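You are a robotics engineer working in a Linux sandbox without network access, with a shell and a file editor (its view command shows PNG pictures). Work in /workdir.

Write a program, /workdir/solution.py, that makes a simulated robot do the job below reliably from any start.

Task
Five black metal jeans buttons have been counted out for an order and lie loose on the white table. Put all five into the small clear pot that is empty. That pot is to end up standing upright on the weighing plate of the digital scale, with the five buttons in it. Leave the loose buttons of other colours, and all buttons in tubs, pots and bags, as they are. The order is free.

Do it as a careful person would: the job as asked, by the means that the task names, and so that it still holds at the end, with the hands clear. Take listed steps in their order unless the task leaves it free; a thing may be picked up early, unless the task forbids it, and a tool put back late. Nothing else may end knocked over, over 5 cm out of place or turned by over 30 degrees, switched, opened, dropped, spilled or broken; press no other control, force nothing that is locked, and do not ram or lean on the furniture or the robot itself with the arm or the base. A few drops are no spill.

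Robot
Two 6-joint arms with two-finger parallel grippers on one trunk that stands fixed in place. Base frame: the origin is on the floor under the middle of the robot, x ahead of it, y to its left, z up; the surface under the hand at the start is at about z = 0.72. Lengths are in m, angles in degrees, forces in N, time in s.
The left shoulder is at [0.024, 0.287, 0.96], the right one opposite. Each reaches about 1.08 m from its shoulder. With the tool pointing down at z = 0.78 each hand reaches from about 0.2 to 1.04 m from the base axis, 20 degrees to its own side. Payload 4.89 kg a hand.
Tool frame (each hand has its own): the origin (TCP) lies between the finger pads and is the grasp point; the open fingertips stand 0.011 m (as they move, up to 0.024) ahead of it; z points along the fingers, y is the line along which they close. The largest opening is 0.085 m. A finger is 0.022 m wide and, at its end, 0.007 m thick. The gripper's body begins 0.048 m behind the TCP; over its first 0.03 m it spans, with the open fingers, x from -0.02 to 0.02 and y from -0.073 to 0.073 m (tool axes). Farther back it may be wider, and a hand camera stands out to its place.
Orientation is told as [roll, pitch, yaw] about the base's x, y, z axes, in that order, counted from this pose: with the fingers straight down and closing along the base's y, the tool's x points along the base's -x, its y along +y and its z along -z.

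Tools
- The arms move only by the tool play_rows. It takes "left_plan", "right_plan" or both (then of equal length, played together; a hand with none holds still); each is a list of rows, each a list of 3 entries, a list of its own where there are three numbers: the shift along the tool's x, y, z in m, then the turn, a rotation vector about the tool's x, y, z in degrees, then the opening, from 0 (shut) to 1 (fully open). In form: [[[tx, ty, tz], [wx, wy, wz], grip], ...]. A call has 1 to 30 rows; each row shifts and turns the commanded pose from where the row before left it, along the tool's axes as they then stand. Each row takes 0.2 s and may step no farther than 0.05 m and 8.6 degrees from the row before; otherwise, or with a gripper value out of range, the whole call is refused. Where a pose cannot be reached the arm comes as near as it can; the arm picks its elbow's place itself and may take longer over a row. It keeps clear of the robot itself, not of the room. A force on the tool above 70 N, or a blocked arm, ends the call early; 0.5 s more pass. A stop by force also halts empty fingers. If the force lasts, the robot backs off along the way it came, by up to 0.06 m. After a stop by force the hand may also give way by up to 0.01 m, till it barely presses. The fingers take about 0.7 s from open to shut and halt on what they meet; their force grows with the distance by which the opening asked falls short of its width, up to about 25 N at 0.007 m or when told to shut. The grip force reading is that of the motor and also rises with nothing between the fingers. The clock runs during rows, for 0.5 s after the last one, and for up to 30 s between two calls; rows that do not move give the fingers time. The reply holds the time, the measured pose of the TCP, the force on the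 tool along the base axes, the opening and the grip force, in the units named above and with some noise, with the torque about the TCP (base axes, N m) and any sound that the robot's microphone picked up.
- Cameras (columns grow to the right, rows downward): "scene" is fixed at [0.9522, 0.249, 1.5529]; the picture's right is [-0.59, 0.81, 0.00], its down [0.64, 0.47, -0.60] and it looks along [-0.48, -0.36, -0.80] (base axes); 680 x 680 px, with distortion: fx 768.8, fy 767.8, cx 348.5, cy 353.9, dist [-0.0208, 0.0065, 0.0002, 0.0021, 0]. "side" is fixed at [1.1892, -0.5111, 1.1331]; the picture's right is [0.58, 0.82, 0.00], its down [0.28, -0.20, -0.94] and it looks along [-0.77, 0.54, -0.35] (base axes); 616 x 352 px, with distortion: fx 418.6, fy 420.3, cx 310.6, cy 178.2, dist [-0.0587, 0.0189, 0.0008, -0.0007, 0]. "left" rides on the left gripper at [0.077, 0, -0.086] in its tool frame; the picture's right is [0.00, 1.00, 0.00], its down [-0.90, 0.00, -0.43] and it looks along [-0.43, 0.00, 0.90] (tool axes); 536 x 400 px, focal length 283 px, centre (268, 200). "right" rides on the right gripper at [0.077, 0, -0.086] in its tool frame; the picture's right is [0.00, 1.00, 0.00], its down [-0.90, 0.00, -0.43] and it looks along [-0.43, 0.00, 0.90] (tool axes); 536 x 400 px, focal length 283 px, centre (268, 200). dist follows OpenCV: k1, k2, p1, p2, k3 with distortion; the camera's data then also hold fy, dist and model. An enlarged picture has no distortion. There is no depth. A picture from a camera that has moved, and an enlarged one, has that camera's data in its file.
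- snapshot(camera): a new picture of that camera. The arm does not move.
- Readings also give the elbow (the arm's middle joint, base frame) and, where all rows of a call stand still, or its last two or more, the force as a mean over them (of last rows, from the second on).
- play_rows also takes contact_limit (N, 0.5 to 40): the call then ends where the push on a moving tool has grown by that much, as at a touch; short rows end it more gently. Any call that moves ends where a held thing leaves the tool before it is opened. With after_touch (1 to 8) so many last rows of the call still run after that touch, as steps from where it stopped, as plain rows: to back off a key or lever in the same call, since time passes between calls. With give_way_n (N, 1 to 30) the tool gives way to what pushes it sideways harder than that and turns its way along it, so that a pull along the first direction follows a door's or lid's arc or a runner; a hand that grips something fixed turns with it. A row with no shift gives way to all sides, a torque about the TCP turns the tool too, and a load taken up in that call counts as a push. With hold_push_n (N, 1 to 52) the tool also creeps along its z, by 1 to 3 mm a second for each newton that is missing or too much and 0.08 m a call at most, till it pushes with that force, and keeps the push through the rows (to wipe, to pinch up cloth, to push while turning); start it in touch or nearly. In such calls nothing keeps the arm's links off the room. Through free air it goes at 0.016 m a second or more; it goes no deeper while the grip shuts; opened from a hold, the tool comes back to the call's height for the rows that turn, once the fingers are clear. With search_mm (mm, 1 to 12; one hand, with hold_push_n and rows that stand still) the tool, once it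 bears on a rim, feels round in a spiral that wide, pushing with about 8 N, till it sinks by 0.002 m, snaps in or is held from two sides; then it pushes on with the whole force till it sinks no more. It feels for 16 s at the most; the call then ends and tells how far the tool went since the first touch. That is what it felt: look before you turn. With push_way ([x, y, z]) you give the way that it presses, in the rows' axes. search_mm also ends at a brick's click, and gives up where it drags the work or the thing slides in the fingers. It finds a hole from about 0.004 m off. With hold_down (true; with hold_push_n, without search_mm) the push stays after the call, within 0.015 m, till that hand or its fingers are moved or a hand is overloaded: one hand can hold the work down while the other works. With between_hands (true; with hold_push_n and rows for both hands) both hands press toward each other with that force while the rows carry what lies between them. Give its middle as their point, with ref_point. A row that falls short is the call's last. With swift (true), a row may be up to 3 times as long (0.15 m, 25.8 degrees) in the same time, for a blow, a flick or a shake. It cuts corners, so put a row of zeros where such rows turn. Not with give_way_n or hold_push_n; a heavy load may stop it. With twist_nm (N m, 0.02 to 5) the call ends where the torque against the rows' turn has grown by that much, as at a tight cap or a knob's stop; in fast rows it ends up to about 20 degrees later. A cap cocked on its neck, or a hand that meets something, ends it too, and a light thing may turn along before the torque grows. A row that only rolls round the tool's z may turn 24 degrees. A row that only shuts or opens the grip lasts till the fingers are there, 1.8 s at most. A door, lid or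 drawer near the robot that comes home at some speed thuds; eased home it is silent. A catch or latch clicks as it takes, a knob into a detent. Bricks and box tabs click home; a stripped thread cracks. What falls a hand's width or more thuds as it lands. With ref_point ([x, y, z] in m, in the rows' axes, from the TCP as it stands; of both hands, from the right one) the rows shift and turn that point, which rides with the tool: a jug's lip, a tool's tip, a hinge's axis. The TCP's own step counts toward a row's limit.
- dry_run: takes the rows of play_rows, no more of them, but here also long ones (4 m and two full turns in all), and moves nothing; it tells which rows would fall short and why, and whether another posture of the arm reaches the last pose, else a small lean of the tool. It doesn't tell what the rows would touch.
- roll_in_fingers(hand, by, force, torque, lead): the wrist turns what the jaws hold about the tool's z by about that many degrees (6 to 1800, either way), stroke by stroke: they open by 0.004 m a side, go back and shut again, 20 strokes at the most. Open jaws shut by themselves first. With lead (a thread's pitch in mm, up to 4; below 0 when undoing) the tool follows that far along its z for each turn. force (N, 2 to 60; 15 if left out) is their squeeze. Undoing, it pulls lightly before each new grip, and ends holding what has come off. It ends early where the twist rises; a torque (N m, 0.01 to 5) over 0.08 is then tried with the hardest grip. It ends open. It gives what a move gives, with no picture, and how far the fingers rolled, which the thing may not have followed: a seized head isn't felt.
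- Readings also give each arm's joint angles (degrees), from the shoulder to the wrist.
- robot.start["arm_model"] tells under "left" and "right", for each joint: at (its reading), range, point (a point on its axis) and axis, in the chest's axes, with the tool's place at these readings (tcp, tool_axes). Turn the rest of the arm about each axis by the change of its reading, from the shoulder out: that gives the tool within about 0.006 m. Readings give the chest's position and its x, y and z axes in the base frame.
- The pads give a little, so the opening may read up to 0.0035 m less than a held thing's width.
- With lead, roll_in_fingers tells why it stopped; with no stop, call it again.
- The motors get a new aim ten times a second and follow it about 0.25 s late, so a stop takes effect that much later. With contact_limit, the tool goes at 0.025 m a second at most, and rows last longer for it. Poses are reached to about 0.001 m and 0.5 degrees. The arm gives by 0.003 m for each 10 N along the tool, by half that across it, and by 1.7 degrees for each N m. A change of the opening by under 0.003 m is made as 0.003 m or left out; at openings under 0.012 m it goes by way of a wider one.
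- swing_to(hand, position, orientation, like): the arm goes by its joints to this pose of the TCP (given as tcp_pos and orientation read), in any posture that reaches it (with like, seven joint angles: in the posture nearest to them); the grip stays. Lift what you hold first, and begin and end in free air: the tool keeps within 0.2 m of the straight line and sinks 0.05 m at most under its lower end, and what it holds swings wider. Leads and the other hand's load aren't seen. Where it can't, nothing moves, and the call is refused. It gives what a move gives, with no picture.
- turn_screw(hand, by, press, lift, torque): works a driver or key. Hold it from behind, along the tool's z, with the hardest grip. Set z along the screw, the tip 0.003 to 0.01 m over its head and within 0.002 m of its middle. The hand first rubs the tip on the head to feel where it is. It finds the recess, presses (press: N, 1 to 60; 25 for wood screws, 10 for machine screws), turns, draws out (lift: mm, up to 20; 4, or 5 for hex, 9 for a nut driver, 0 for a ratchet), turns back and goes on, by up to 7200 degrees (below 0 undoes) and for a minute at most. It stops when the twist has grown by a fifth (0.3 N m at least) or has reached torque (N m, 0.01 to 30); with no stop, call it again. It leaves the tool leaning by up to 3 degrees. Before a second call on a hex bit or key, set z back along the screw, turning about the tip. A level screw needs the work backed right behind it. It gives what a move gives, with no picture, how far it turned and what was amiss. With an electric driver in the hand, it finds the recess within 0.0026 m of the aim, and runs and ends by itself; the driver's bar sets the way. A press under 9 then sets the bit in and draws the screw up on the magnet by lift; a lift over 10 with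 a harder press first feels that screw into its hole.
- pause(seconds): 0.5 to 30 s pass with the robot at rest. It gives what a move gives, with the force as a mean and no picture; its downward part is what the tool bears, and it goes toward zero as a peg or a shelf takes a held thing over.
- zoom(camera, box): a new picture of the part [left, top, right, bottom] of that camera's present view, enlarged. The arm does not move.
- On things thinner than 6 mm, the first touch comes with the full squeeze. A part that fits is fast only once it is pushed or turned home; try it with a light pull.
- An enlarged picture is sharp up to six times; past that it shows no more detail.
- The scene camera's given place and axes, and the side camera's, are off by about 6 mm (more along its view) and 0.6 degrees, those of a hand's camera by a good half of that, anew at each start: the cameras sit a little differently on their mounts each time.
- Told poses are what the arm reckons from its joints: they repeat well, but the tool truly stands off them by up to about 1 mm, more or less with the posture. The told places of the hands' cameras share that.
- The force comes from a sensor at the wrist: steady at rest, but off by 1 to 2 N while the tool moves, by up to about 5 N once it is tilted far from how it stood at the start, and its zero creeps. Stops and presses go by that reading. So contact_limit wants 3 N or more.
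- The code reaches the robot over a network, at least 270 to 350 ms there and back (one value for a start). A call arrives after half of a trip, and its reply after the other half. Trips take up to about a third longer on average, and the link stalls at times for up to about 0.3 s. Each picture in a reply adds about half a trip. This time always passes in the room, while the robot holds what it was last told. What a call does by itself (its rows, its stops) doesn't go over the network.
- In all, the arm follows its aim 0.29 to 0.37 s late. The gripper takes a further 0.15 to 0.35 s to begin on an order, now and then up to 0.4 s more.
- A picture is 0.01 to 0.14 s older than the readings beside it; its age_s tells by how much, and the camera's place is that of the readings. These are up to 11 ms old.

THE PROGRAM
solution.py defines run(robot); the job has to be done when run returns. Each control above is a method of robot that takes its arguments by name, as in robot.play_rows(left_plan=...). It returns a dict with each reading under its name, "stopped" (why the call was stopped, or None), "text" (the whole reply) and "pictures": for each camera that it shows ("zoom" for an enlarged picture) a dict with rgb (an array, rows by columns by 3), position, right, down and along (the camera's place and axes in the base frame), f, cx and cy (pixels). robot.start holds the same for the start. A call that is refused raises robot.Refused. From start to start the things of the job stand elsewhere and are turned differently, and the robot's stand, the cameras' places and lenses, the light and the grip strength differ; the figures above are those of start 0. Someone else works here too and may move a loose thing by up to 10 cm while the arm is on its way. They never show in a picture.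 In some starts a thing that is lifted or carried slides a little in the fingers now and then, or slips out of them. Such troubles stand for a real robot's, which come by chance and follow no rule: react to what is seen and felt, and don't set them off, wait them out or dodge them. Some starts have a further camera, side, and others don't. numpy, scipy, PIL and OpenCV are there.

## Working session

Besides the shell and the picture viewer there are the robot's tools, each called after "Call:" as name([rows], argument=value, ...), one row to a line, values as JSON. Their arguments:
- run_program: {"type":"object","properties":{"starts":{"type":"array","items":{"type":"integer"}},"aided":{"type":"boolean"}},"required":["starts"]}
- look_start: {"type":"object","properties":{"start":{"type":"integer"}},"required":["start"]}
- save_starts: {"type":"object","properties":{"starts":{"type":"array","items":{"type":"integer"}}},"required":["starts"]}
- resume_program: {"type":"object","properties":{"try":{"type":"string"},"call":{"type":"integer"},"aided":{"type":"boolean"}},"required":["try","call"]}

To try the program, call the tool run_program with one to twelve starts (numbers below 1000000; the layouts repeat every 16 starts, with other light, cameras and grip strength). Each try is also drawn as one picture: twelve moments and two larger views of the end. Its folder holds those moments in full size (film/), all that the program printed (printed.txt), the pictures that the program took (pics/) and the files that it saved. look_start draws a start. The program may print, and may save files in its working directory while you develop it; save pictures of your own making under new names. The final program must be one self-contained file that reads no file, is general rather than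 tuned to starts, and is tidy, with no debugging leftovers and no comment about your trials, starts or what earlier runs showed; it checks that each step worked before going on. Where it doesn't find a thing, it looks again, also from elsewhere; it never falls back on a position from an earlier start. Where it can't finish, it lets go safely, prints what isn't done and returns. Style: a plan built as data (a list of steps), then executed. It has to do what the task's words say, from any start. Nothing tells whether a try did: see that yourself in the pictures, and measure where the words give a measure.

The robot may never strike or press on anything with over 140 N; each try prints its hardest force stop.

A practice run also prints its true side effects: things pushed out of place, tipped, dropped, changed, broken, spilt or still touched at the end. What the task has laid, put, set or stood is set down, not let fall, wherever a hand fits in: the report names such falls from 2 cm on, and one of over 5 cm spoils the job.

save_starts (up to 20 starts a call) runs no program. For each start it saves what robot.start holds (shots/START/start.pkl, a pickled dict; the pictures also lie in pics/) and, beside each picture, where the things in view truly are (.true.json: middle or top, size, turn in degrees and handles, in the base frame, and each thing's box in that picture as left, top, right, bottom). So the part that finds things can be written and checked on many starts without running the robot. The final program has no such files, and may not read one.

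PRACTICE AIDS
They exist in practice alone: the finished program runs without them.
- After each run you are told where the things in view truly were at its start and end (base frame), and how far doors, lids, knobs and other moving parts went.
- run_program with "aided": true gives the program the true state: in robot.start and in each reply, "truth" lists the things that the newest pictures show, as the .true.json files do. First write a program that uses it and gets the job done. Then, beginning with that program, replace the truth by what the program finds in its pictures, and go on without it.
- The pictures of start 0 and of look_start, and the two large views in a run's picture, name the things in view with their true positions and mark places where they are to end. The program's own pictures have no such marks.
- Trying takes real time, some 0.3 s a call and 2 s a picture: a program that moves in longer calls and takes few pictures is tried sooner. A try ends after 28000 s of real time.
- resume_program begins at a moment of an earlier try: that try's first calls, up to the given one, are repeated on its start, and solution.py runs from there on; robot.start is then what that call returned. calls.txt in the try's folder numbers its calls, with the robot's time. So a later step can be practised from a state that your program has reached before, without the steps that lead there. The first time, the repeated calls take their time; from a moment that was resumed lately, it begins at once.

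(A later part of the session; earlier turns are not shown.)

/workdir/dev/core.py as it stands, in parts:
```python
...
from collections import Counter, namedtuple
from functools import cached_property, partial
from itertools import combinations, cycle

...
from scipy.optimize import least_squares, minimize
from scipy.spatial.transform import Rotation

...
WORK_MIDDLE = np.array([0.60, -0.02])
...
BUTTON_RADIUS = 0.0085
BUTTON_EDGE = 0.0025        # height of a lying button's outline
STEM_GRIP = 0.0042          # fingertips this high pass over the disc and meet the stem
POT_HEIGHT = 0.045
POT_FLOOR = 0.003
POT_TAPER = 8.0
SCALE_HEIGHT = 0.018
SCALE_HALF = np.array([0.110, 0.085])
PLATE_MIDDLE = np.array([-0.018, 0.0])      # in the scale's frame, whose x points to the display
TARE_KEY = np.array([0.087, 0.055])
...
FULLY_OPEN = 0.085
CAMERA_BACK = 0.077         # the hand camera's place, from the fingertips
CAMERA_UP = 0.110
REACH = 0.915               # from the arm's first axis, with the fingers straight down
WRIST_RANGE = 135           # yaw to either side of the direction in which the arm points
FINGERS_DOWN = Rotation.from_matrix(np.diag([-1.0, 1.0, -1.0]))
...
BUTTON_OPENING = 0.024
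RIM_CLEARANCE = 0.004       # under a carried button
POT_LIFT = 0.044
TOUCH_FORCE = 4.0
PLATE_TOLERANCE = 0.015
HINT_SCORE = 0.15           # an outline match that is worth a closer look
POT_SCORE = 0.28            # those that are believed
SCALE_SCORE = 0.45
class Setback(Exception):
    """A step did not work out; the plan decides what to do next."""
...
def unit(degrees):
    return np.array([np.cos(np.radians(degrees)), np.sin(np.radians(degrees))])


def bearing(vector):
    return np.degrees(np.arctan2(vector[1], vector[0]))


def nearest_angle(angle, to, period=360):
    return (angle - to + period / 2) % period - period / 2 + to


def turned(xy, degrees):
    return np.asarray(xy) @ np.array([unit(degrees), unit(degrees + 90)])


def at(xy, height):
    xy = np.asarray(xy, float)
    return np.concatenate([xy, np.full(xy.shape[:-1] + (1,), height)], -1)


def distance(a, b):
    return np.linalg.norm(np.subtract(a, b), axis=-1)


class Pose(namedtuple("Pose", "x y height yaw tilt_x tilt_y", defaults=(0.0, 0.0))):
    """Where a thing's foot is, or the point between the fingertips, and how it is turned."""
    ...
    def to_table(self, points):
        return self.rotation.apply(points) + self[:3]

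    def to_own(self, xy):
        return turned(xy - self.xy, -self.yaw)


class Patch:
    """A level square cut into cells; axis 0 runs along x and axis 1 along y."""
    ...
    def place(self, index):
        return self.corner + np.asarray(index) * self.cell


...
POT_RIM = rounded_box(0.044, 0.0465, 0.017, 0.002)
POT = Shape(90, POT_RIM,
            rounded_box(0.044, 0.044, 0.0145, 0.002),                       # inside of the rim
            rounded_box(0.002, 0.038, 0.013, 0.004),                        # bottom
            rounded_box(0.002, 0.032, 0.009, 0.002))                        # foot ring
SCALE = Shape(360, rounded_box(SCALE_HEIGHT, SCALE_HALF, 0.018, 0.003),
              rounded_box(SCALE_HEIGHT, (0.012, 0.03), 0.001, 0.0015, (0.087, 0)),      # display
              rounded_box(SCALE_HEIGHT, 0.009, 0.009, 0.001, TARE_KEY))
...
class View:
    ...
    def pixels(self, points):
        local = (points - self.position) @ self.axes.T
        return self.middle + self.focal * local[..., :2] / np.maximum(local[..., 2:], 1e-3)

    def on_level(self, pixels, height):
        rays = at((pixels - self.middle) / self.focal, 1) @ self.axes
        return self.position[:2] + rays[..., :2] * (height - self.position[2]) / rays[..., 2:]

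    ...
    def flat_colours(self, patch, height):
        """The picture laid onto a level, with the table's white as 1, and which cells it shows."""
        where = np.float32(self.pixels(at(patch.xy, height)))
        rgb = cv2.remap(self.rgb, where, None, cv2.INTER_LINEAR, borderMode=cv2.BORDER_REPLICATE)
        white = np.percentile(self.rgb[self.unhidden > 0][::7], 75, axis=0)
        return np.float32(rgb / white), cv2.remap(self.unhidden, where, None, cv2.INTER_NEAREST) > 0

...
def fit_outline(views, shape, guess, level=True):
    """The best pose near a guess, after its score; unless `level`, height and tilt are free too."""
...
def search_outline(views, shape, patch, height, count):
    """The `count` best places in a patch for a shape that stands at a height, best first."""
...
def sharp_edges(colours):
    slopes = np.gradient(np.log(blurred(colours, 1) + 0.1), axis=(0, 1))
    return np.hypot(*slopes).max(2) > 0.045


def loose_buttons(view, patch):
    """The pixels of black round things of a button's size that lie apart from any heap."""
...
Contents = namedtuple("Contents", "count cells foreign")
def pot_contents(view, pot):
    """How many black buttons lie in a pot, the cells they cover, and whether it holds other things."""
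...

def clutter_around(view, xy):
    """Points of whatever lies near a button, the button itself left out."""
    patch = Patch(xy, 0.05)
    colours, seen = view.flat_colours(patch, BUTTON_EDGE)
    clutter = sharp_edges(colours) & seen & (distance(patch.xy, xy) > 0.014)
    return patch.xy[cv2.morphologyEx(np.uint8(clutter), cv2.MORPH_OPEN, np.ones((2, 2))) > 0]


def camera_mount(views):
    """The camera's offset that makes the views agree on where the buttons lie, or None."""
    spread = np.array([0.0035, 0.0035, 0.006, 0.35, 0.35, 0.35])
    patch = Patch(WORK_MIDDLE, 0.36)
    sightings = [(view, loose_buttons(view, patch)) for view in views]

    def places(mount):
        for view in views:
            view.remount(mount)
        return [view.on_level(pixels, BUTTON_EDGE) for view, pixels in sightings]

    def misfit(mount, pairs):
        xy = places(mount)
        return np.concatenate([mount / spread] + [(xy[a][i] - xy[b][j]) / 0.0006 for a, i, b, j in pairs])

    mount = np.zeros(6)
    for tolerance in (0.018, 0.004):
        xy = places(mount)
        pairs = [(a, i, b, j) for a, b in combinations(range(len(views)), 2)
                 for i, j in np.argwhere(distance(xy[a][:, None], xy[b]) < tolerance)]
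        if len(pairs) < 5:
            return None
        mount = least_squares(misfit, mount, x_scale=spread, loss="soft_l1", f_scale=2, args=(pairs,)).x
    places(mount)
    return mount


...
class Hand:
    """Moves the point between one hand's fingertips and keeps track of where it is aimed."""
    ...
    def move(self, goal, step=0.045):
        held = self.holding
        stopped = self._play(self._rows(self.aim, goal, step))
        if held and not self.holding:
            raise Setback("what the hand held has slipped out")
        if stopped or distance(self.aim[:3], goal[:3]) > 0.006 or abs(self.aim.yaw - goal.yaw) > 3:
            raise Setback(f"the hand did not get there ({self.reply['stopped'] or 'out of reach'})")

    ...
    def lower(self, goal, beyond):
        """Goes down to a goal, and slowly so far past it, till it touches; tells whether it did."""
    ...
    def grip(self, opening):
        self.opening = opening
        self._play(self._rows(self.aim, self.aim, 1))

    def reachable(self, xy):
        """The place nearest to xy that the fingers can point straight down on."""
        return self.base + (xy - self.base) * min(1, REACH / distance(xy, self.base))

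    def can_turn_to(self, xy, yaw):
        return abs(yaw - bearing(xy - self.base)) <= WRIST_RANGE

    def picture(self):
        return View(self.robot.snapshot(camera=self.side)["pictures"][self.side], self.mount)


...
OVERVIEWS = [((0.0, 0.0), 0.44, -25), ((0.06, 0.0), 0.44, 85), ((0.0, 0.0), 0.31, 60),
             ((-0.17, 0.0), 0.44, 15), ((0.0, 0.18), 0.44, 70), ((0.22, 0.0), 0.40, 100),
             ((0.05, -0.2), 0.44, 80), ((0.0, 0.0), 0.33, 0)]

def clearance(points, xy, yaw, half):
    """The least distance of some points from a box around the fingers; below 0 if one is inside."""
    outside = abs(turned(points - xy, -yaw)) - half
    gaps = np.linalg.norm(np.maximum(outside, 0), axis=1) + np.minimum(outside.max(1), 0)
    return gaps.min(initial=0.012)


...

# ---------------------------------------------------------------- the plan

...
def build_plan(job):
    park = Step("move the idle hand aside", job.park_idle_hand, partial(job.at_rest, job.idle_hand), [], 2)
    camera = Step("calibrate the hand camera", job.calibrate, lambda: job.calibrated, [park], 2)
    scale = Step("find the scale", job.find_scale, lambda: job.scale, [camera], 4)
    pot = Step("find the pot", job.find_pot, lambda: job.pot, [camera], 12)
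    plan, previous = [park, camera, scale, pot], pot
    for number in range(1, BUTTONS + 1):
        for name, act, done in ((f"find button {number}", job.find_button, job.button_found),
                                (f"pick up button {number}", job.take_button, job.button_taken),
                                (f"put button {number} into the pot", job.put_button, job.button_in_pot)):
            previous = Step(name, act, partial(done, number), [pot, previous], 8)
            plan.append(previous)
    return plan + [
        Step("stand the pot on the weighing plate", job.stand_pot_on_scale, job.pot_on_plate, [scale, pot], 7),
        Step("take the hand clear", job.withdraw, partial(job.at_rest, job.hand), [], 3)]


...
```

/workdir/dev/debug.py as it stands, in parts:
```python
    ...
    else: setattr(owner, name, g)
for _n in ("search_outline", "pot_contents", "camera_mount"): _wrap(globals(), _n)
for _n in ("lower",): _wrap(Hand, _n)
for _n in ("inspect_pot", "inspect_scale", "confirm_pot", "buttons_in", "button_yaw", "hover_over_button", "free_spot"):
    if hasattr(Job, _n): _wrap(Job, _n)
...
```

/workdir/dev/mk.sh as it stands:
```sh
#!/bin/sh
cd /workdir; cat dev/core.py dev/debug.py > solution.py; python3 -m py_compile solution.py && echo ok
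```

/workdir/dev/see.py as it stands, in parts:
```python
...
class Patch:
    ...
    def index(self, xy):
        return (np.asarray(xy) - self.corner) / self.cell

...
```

View /workdir/view/a.png

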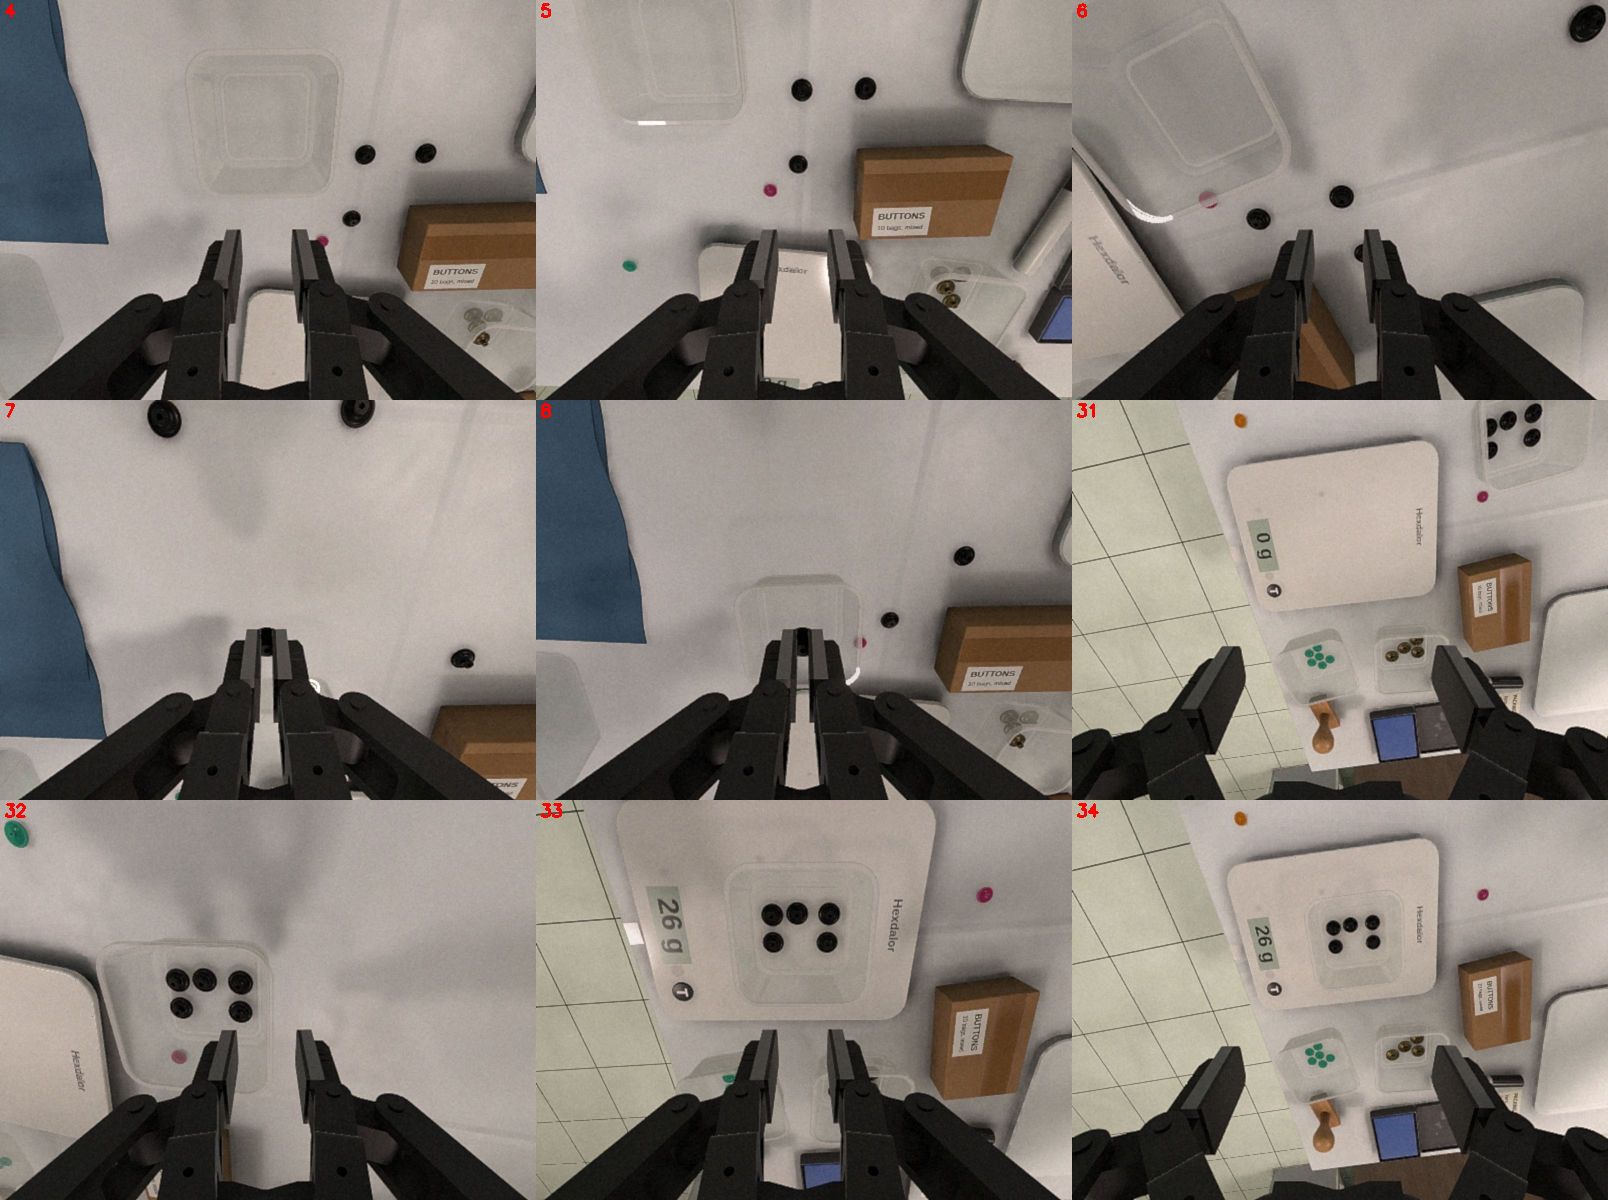

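```bash
cd /workdir; cp dev/core.py dev/core_v1.py; python3 - <<'E'
s=open('dev/core.py').read()
def rep(a,b,n=1):
    global s
    assert s.count(a)>=1,a
    s=s.replace(a,b)
def between(a,b,new):
    global s
    i=s.index(a); j=s.index(b,i); s=s[:i]+new+s[j:]
rep('''REACH = 0.915               # from the arm's first axis, with the fingers straight down
''','''ARM_LENGTH = 0.808          # from shoulder to wrist, with the elbow a little bent
WRIST_OUT = 0.11            # what the wrist adds to that when the fingers point down
WRIST_UP = 0.03             # the wrist over the shoulder when they touch the table
''')
rep('''RIM_CLEARANCE = 0.004       # under a carried button
''','''RIM_CLEARANCE = 0.004       # under a carried button
FINGER_ROOM = 0.023         # between the pot's rim and a button that is to be picked up
''')
rep("from scipy.spatial.transform import Rotation","from scipy.spatial import KDTree\nfrom scipy.spatial.transform import Rotation")
between("def clutter_around","def camera_mount",'''def clutter(view, patch):
    """Points on the edges of whatever lies on the table."""
    colours, seen = view.flat_colours(patch, BUTTON_EDGE)
    edges = np.uint8(sharp_edges(colours) & seen)
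    return patch.xy[cv2.morphologyEx(edges, cv2.MORPH_OPEN, np.ones((2, 2))) > 0]


''')
between("    def reachable","    def can_turn_to",'''    def reachable(self, xy, height):
        """The place nearest to xy where the fingers can point straight down at that height."""
        reach = np.sqrt(ARM_LENGTH ** 2 - (height + WRIST_UP) ** 2) + WRIST_OUT
        return self.base + (xy - self.base) * min(1, reach / distance(xy, self.base))

    def heading(self, xy):
        return bearing(xy - self.base)

''')
rep("abs(yaw - bearing(xy - self.base)) <= WRIST_RANGE","abs(yaw - self.heading(xy)) <= WRIST_RANGE")
between("def clearance(","# ---------------------------------------------------------------- the plan",'''def clearance(points, fingers, half):
    """The least distance of some points from a box around the fingers; below 0 if one is inside."""
    outside = abs(fingers.to_own(points)) - half
    gaps = np.linalg.norm(np.maximum(outside, 0), axis=1) + np.minimum(outside.max(1), 0)
    return gaps.min(initial=0.012)


def rim_of(pot):
    return pot.to_table(POT_RIM[:, :3])


def crowds(pot, xy):
    return distance(rim_of(pot)[:, :2], xy).min() < FINGER_ROOM


def is_still_there(view, shape, pose):
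    """Whether a thing's outline shows where it was seen before, and nowhere near that much better."""
    score, fitted = fit_outline([view], shape, pose)
    around = Patch(pose.xy, abs(shape.points).max() + 0.08, 0.002)
    rival = search_outline([view], shape, around, pose.height, 1)[0][0]
    return score > max(HINT_SCORE, 0.7 * rival) and distance(fitted.xy, pose.xy) < 0.005


class Job:
    """What is known about the table, and the actions that the plan is made of."""

    def __init__(self, robot):
        self.hand, self.idle_hand = Hand(robot, "right"), Hand(robot, "left")
        self.viewpoints = cycle(OVERVIEWS)
        self.overview = []
        self.calibrated = False
        self.scale = self.pot = None
        self.contents = Contents(0, np.empty((0, 2)), False)
        self.loose = []
        self.failed_grips = []
        self.taken_at = None
        self.grip_shift = 0.0

    # What holds

    def rest_pose(self, hand):
        return Pose(*(hand.base + [0.42, 0]), 0.28, 0)

    def at_rest(self, hand):
        return distance(hand.aim[:3], self.rest_pose(hand)[:3]) < 0.02 and not hand.holding

    def button_in_pot(self, number):
        return self.contents.count >= number

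    def button_taken(self, number):
        return self.button_in_pot(number) or self.hand.holding

    def button_found(self, number):
        return self.button_taken(number) or bool(self.loose)

    def button_has_room(self, number):
        return self.button_taken(number) or bool(self.buttons_with_room())

    def buttons_with_room(self):
        return [xy for xy in self.loose if self.pot and not crowds(self.pot, xy)]

    def plate(self):
        return Pose(*self.scale.to_table(at(PLATE_MIDDLE, SCALE_HEIGHT)), self.scale.yaw)

    def pot_on_plate(self):
        return (self.pot and self.scale and distance(self.pot[:3], self.plate()[:3]) < PLATE_TOLERANCE
                and np.hypot(self.pot.tilt_x, self.pot.tilt_y) < 5)

    def ground_at(self, xy):
        return SCALE_HEIGHT if self.scale and all(abs(self.scale.to_own(xy)) < SCALE_HALF) else 0.0

    def rim_height(self):
        return rim_of(self.pot)[:, 2].max() + 0.001 if self.pot else SCALE_HEIGHT + POT_HEIGHT

    def along_side(self, thing):
        """The yaw along a side of a square thing that suits the wrist best."""
        return nearest_angle(thing.yaw, self.hand.heading(thing.xy) - 5, 90)

    # Getting about

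    def travel(self, goal, opening):
        """Takes the hand up out of the clutter, then to a pose; empty fingers open on the way."""
        self.hand.rise(self.rim_height() + 0.01)
        if not self.hand.holding:
            self.hand.opening = opening
        self.hand.move(goal)

    def close_on(self, widest):
        """Shuts the fingers, and opens them again unless they hold something up to so wide."""
        opening, self.taken_at = self.hand.opening, self.hand.aim
        self.hand.grip(0)
        if not self.hand.holding or self.hand.width > widest:
            self.hand.grip(opening)

    def put_back(self):
        """Sets whatever the hand holds down where it was taken from."""
        if self.hand.holding:
            with suppress(Setback):
                self.hand.move(self.taken_at._replace(height=self.hand.aim.height), 0.022)
            self.hand.lower(self.hand.aim._replace(height=self.taken_at.height), 0.014)
            self.hand.grip(self.hand.width + 0.01)

    # Looking

    def look(self, xy, height, yaw, slant=12, opening=FULLY_OPEN):
        """A view from a camera so high up, which sees xy so many degrees off the vertical."""
        tip = xy + unit(yaw) * (CAMERA_BACK - height * np.tan(np.radians(slant)))
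        self.travel(Pose(*self.hand.reachable(tip, height - CAMERA_UP), height - CAMERA_UP, yaw), opening)
        return self.hand.picture()

    def overviews(self):
        """Yields the last few overviews: first those at hand, then with new ones from elsewhere."""
        self.put_back()
        if self.overview:
            yield self.overview[-3:]
        for _ in OVERVIEWS:
            offset, height, yaw = next(self.viewpoints)
            self.overview.append(self.look(WORK_MIDDLE + offset, height, yaw))
            yield self.overview[-3:]

    def forget_overview(self):
        self.overview, self.viewpoints = [], cycle(OVERVIEWS)

    def calibrate(self):
        for views in self.overviews():
            if len(views) == 3 and (mount := camera_mount(self.overview)) is not None:
                self.hand.mount, self.calibrated = mount, True
                return
        raise Setback("too few buttons are in sight")

    def inspect_scale(self, xy):
        self.scale = None
        view = self.look(xy, 0.30, self.hand.heading(xy) + 60)
        score, pose = search_outline([view], SCALE, Patch(xy, 0.25, 0.003), 0, 2)[0]
        if score > SCALE_SCORE:
            self.scale = pose
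        return self.scale

    def find_scale(self):
        for views in self.overviews():
            score, hint = search_outline(views, SCALE, Patch(WORK_MIDDLE, 0.48, 0.003), 0, 2)[0]
            if score > HINT_SCORE and self.inspect_scale(hint.xy):
                return
        raise Setback("the scale is not in sight")

    def inspect_pot(self, xy, yaw, expected):
        """Looks into the pot near xy; from more sides if it is unclear or the count is unexpected."""
        self.pot, views = None, []
        for height, slant, aside in ((0.22, 10, 0), (0.25, 3, 0.05), (0.25, 18, -0.05)):
            ground = self.ground_at(xy)
            views.append(self.look(xy + aside * unit(yaw + 90), ground + height, yaw, slant, BUTTON_OPENING))
            score, pose = search_outline(views, POT, Patch(xy, 0.15, 0.002), ground, 2)[0]
            leaning_score, leaning = fit_outline(views, POT, pose, level=False)
            leans = leaning_score > score + 0.12
            if leans:
                score, pose = leaning_score, leaning
            contents = max((pot_contents(view, pose) for view in views), key=lambda seen: seen.count)
            if score > POT_SCORE and not contents.foreign:
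                self.pot, self.contents, xy = pose, contents, pose.xy
                if contents.count == expected and not leans:
                    break
        return self.pot

    def find_pot(self):
        """Takes a closer look at one likely place after each overview, those tried least first."""
        tried = []

        def promise(hint):
            score, pose = hint
            return score - distance(pose.xy, WORK_MIDDLE) - 0.3 * sum(distance(pose.xy, xy) < 0.03 for xy in tried)

        for views in self.overviews():
            hints = [(score, pose) for ground in (0, SCALE_HEIGHT)
                     for score, pose in search_outline(views, POT, Patch(WORK_MIDDLE, 0.4, 0.002), ground, 5)
                     if score > HINT_SCORE and not any(pot_contents(view, pose).foreign for view in views)]
            if hints:
                pose = max(hints, key=promise)[1]
                tried.append(pose.xy)
                if self.inspect_pot(pose.xy, self.along_side(pose), self.contents.count):
                    return
        raise Setback("the pot is not in sight")

    def confirm_pot(self):
        """Makes sure, from where the hand hovers, that the pot still stands where it was seen."""
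        if not is_still_there(self.hand.picture(), POT, self.pot):
            self.inspect_pot(self.pot.xy, self.hand.aim.yaw, self.contents.count)
            raise Setback("the pot is not where it was seen")

    def is_loose(self, xy):
        in_pot = abs(self.pot.to_own(xy)).max() < 0.038
        is_key = self.scale and distance(self.scale.to_own(xy), TARE_KEY) < 0.03
        return not in_pot and not is_key and np.allclose(xy, self.hand.reachable(xy, 0))

    def buttons_in(self, view, patch):
        return [xy for xy in view.on_level(loose_buttons(view, patch), BUTTON_EDGE) if self.is_loose(xy)]

    def forget_button(self, xy):
        self.loose = [known for known in self.loose if distance(known, xy) > 0.012]

    def views_for_buttons(self):
        """Yields the overviews at hand, then views of what the pot may hide, then new overviews."""
        yield self.overview
        for side in range(0, 360, 90):
            beside = self.pot.xy + 0.11 * unit(self.pot.yaw + side)
            yield [self.look(beside, 0.26, self.along_side(self.pot), 0)]
        yield from self.overviews()

    def find_button(self):
        """Looks for loose buttons; one that went astray may also have landed in the pot."""
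        if not self.overview:
            before = self.contents.count
            if not self.inspect_pot(self.pot.xy, self.along_side(self.pot), before) or self.contents.count > before:
                return
        patch = Patch(WORK_MIDDLE, 0.42)
        for views in self.views_for_buttons():
            for xy in (xy for view in views for xy in self.buttons_in(view, patch)):
                self.forget_button(xy)
                self.loose.append(xy)
            if self.loose:
                return
        raise Setback("no loose black button is in sight")

    # Buttons

    def best_grip(self, view, xy):
        """The yaw, and the shift along the fingers' width, that leave them most room at a button."""
        things, rim = clutter(view, Patch(xy, 0.05)), rim_of(self.pot)[:, :2]
        things = things[distance(things, xy) > 0.013]
        failed = [pose.yaw for pose in self.failed_grips if distance(pose.xy, xy) < 0.01]

        def merit(grip):
            yaw, shift = grip
            fingers = Pose(*(xy + shift * unit(yaw)), 0, yaw)
            room = min(clearance(things, fingers, (0.012, 0.021)), clearance(rim, fingers, (0.018, 0.04)))
            tried = sum(abs(nearest_angle(old - yaw, 0, 180)) < 30 for old in failed)
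            return (min(room, 0.002) if shift else room) - 0.005 * tried - 2e-5 * abs(yaw - self.hand.aim.yaw)

        yaws = [yaw for yaw in self.hand.aim.yaw + np.arange(-180, 180, 5) if self.hand.can_turn_to(xy, yaw)]
        return max(product(yaws, (0, -0.005, 0.005)), key=merit)

    def nearest_button(self, view, xy, within):
        found = [seen for seen in self.buttons_in(view, Patch(xy, within + 0.04)) if distance(seen, xy) < within]
        if not found:
            raise Setback("the button is not where it was seen")
        return min(found, key=partial(distance, xy))

    def hover_over_button(self, expected):
        """Brings the open fingers over a button and tells their pose on the ground around it."""
        self.forget_button(expected)
        above = self.look(expected, 0.23, self.along_side(self.pot), 4, BUTTON_OPENING)
        first = self.nearest_button(above, expected, 0.11)
        self.forget_button(first)
        yaw, self.grip_shift = self.best_grip(above, first)
        shift = self.grip_shift * unit(yaw)
        self.travel(Pose(*(first + shift), self.rim_height() + 0.012, yaw), BUTTON_OPENING)
        close = self.hand.picture()

        score, pot = search_outline([close], POT, Patch(first, 0.14, 0.002), self.pot.height, 1)[0]
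        if score > POT_SCORE and distance(pot.xy, self.pot.xy) > 0.01 and distance(pot.xy, first) < 0.11:
            self.pot, self.loose = None, []
            raise Setback("the pot has moved near the button")

        # The two lines of sight meet at the button, also if it has come to lie on something.
        second = self.nearest_button(close, first, 0.025)
        grounds = np.arange(0, 0.04, 0.0005)
        lines = [np.array([view.on_level(view.pixels(at(xy, BUTTON_EDGE)), ground + BUTTON_EDGE)
                           for ground in grounds]) for view, xy in ((above, first), (close, second))]
        gaps = distance(*lines)
        if gaps.min() > 0.003 or crowds(self.pot, first):
            self.loose.append(first)
            raise Setback("the button lies elsewhere than it seemed")
        lowest = np.argmax(gaps < gaps.min() + 0.0007)
        return Pose(*((lines[0][lowest] + lines[1][lowest]) / 2 + shift), grounds[lowest], yaw)

    def take_button(self):
        self.forget_overview()
        ground = self.hover_over_button(min(self.buttons_with_room(), key=partial(distance, self.pot.xy)))
        self.hand.lower(ground, ground.height + 0.004)
        felt = self.hand.aim.height
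        if felt < ground.height + 0.006:
            stem = max(min(felt, ground.height + 0.001) + STEM_GRIP, felt + 0.0007)
            self.hand.move(ground._replace(height=stem))
            self.close_on(2 * BUTTON_RADIUS + 0.003)
        if not self.hand.holding:
            self.failed_grips.append(ground)
            self.pot, self.loose = None, []
            raise Setback("the fingers did not get hold of the button")
        self.hand.rise(self.carrying_height(), 0.02)

    def carrying_height(self):
        return self.rim_height() + RIM_CLEARANCE + STEM_GRIP

    def free_spot(self, yaw):
        """A place for the fingers on the pot's floor with room for their button, outermost first."""
        offsets = np.array(list(product(np.linspace(-0.022, 0.022, 23), (-0.011, 0, 0.011))))
        offsets = offsets[abs(offsets[:, 0] - self.grip_shift) < 0.024]
        spots = self.pot.xy + turned(offsets, yaw)
        gaps = distance(spots[:, None] - self.grip_shift * unit(yaw), self.contents.cells)
        return spots[np.argmax(gaps.min(1, initial=BUTTON_RADIUS + 0.003) + 0.05 * abs(offsets).sum(1))]

    def put_button(self):
        self.forget_overview()
        yaw, before = self.along_side(self.pot), self.contents.count
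        spot = Pose(*self.free_spot(yaw), self.pot.height + POT_FLOOR + STEM_GRIP, yaw)
        self.hand.rise(self.carrying_height(), 0.02)
        self.hand.move(spot._replace(height=self.carrying_height()), 0.03)
        self.confirm_pot()
        self.hand.lower(spot, 0.003)
        if self.hand.aim.height < spot.height + 0.016:
            self.hand.grip(max(self.hand.width + 0.005, 0.014))
        self.inspect_pot(self.pot.xy, yaw, before + (not self.hand.holding))
        if self.contents.count <= before:
            raise Setback("the button is not in the pot")

    # The pot

    def pinch_pose(self, pot):
        """The fingertips half-way down the wall that faces the arm, leaning as that wall does."""
        outward = self.along_side(pot) + 180
        tip = pot.to_table(at(0.0418 * unit(outward - pot.yaw), 0.023))
        return Pose(*tip, outward - 90, *(POT_TAPER * unit(outward + 90) + pot[4:]))

    def take_pot(self):
        self.forget_overview()
        pinch = self.pinch_pose(self.pot)
        rise = self.rim_height() + 0.012 - pinch.height
        self.travel(Pose(*pinch.to_table([0, 0, rise]), *pinch[3:]), 0.028)
        self.confirm_pot()
        self.pot = None
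        if not self.hand.lower(pinch, 0):
            self.close_on(0.009)
        if not self.hand.holding:
            raise Setback("the fingers did not get hold of the pot's wall")

    def carry_pot(self, place):
        """Stands the pot at a place; if something is amiss on the way, back where it was."""
        self.take_pot()
        goal = self.pinch_pose(place)
        carrying = goal._replace(height=goal.height - place.height + POT_LIFT)
        try:
            self.hand.rise(carrying.height, 0.012)
            self.hand.move(carrying, 0.022)
            if place.height > 0 and not is_still_there(self.hand.picture(), SCALE, self.scale):
                raise Setback("the scale is not where it was seen")
            self.hand.lower(goal, 0.014)
            self.hand.grip(BUTTON_OPENING)
        finally:
            self.put_back()
            self.hand.move(Pose(*self.hand.aim.to_table([0, 0, 0.05]), *self.hand.aim[3:]), 0.015)
        self.inspect_pot(place.xy, goal.yaw, self.contents.count)

    def make_room(self):
        """Stands the pot on bare table a little way off, clear of the button that lies against it."""
        things = clutter(self.look(self.pot.xy, 0.36, self.along_side(self.pot)), Patch(self.pot.xy, 0.2))
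        things = np.vstack([things[abs(self.pot.to_own(things)).max(1) > 0.06], *self.loose])
        places = Patch(self.pot.xy, 0.08, 0.005).xy.reshape(-1, 2)
        room = np.minimum(KDTree(things).query(places)[0], 0.095)
        best = places[np.argmax(room - 0.1 * distance(places, self.pot.xy))]
        self.carry_pot(Pose(*best, self.ground_at(best), self.pot.yaw))

    def stand_pot_on_scale(self):
        self.put_back()
        if not self.inspect_scale(self.scale.xy):
            raise Setback("the scale is not where it was seen")
        self.carry_pot(self.plate())
        self.inspect_scale(self.scale.xy)

    # Beginning and end

    def park_idle_hand(self):
        self.idle_hand.move(self.rest_pose(self.idle_hand))

    def withdraw(self):
        self.put_back()
        self.hand.rise(0.18)
        self.travel(self.rest_pose(self.hand), FULLY_OPEN)


''')
rep("from functools import","from contextlib import suppress\nfrom functools import")
rep("combinations, cycle","combinations, cycle, product")
rep('''                                (f"pick up button {number}"''','''                                (f"make room at button {number}", job.make_room, job.button_has_room),
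                                (f"pick up button {number}"''')
open('dev/core.py','w').write(s)
d=open('dev/debug.py').read()
d=d.replace('"button_yaw"','"best_grip"').replace('"camera_mount"):','"camera_mount", "is_still_there"):')
open('dev/debug.py','w').write(d)
E
dev/mk.sh; python3 -m pyflakes dev/core.py 2>&1 | head
```

```text
ok
python3.13: No module named pyflakes
```

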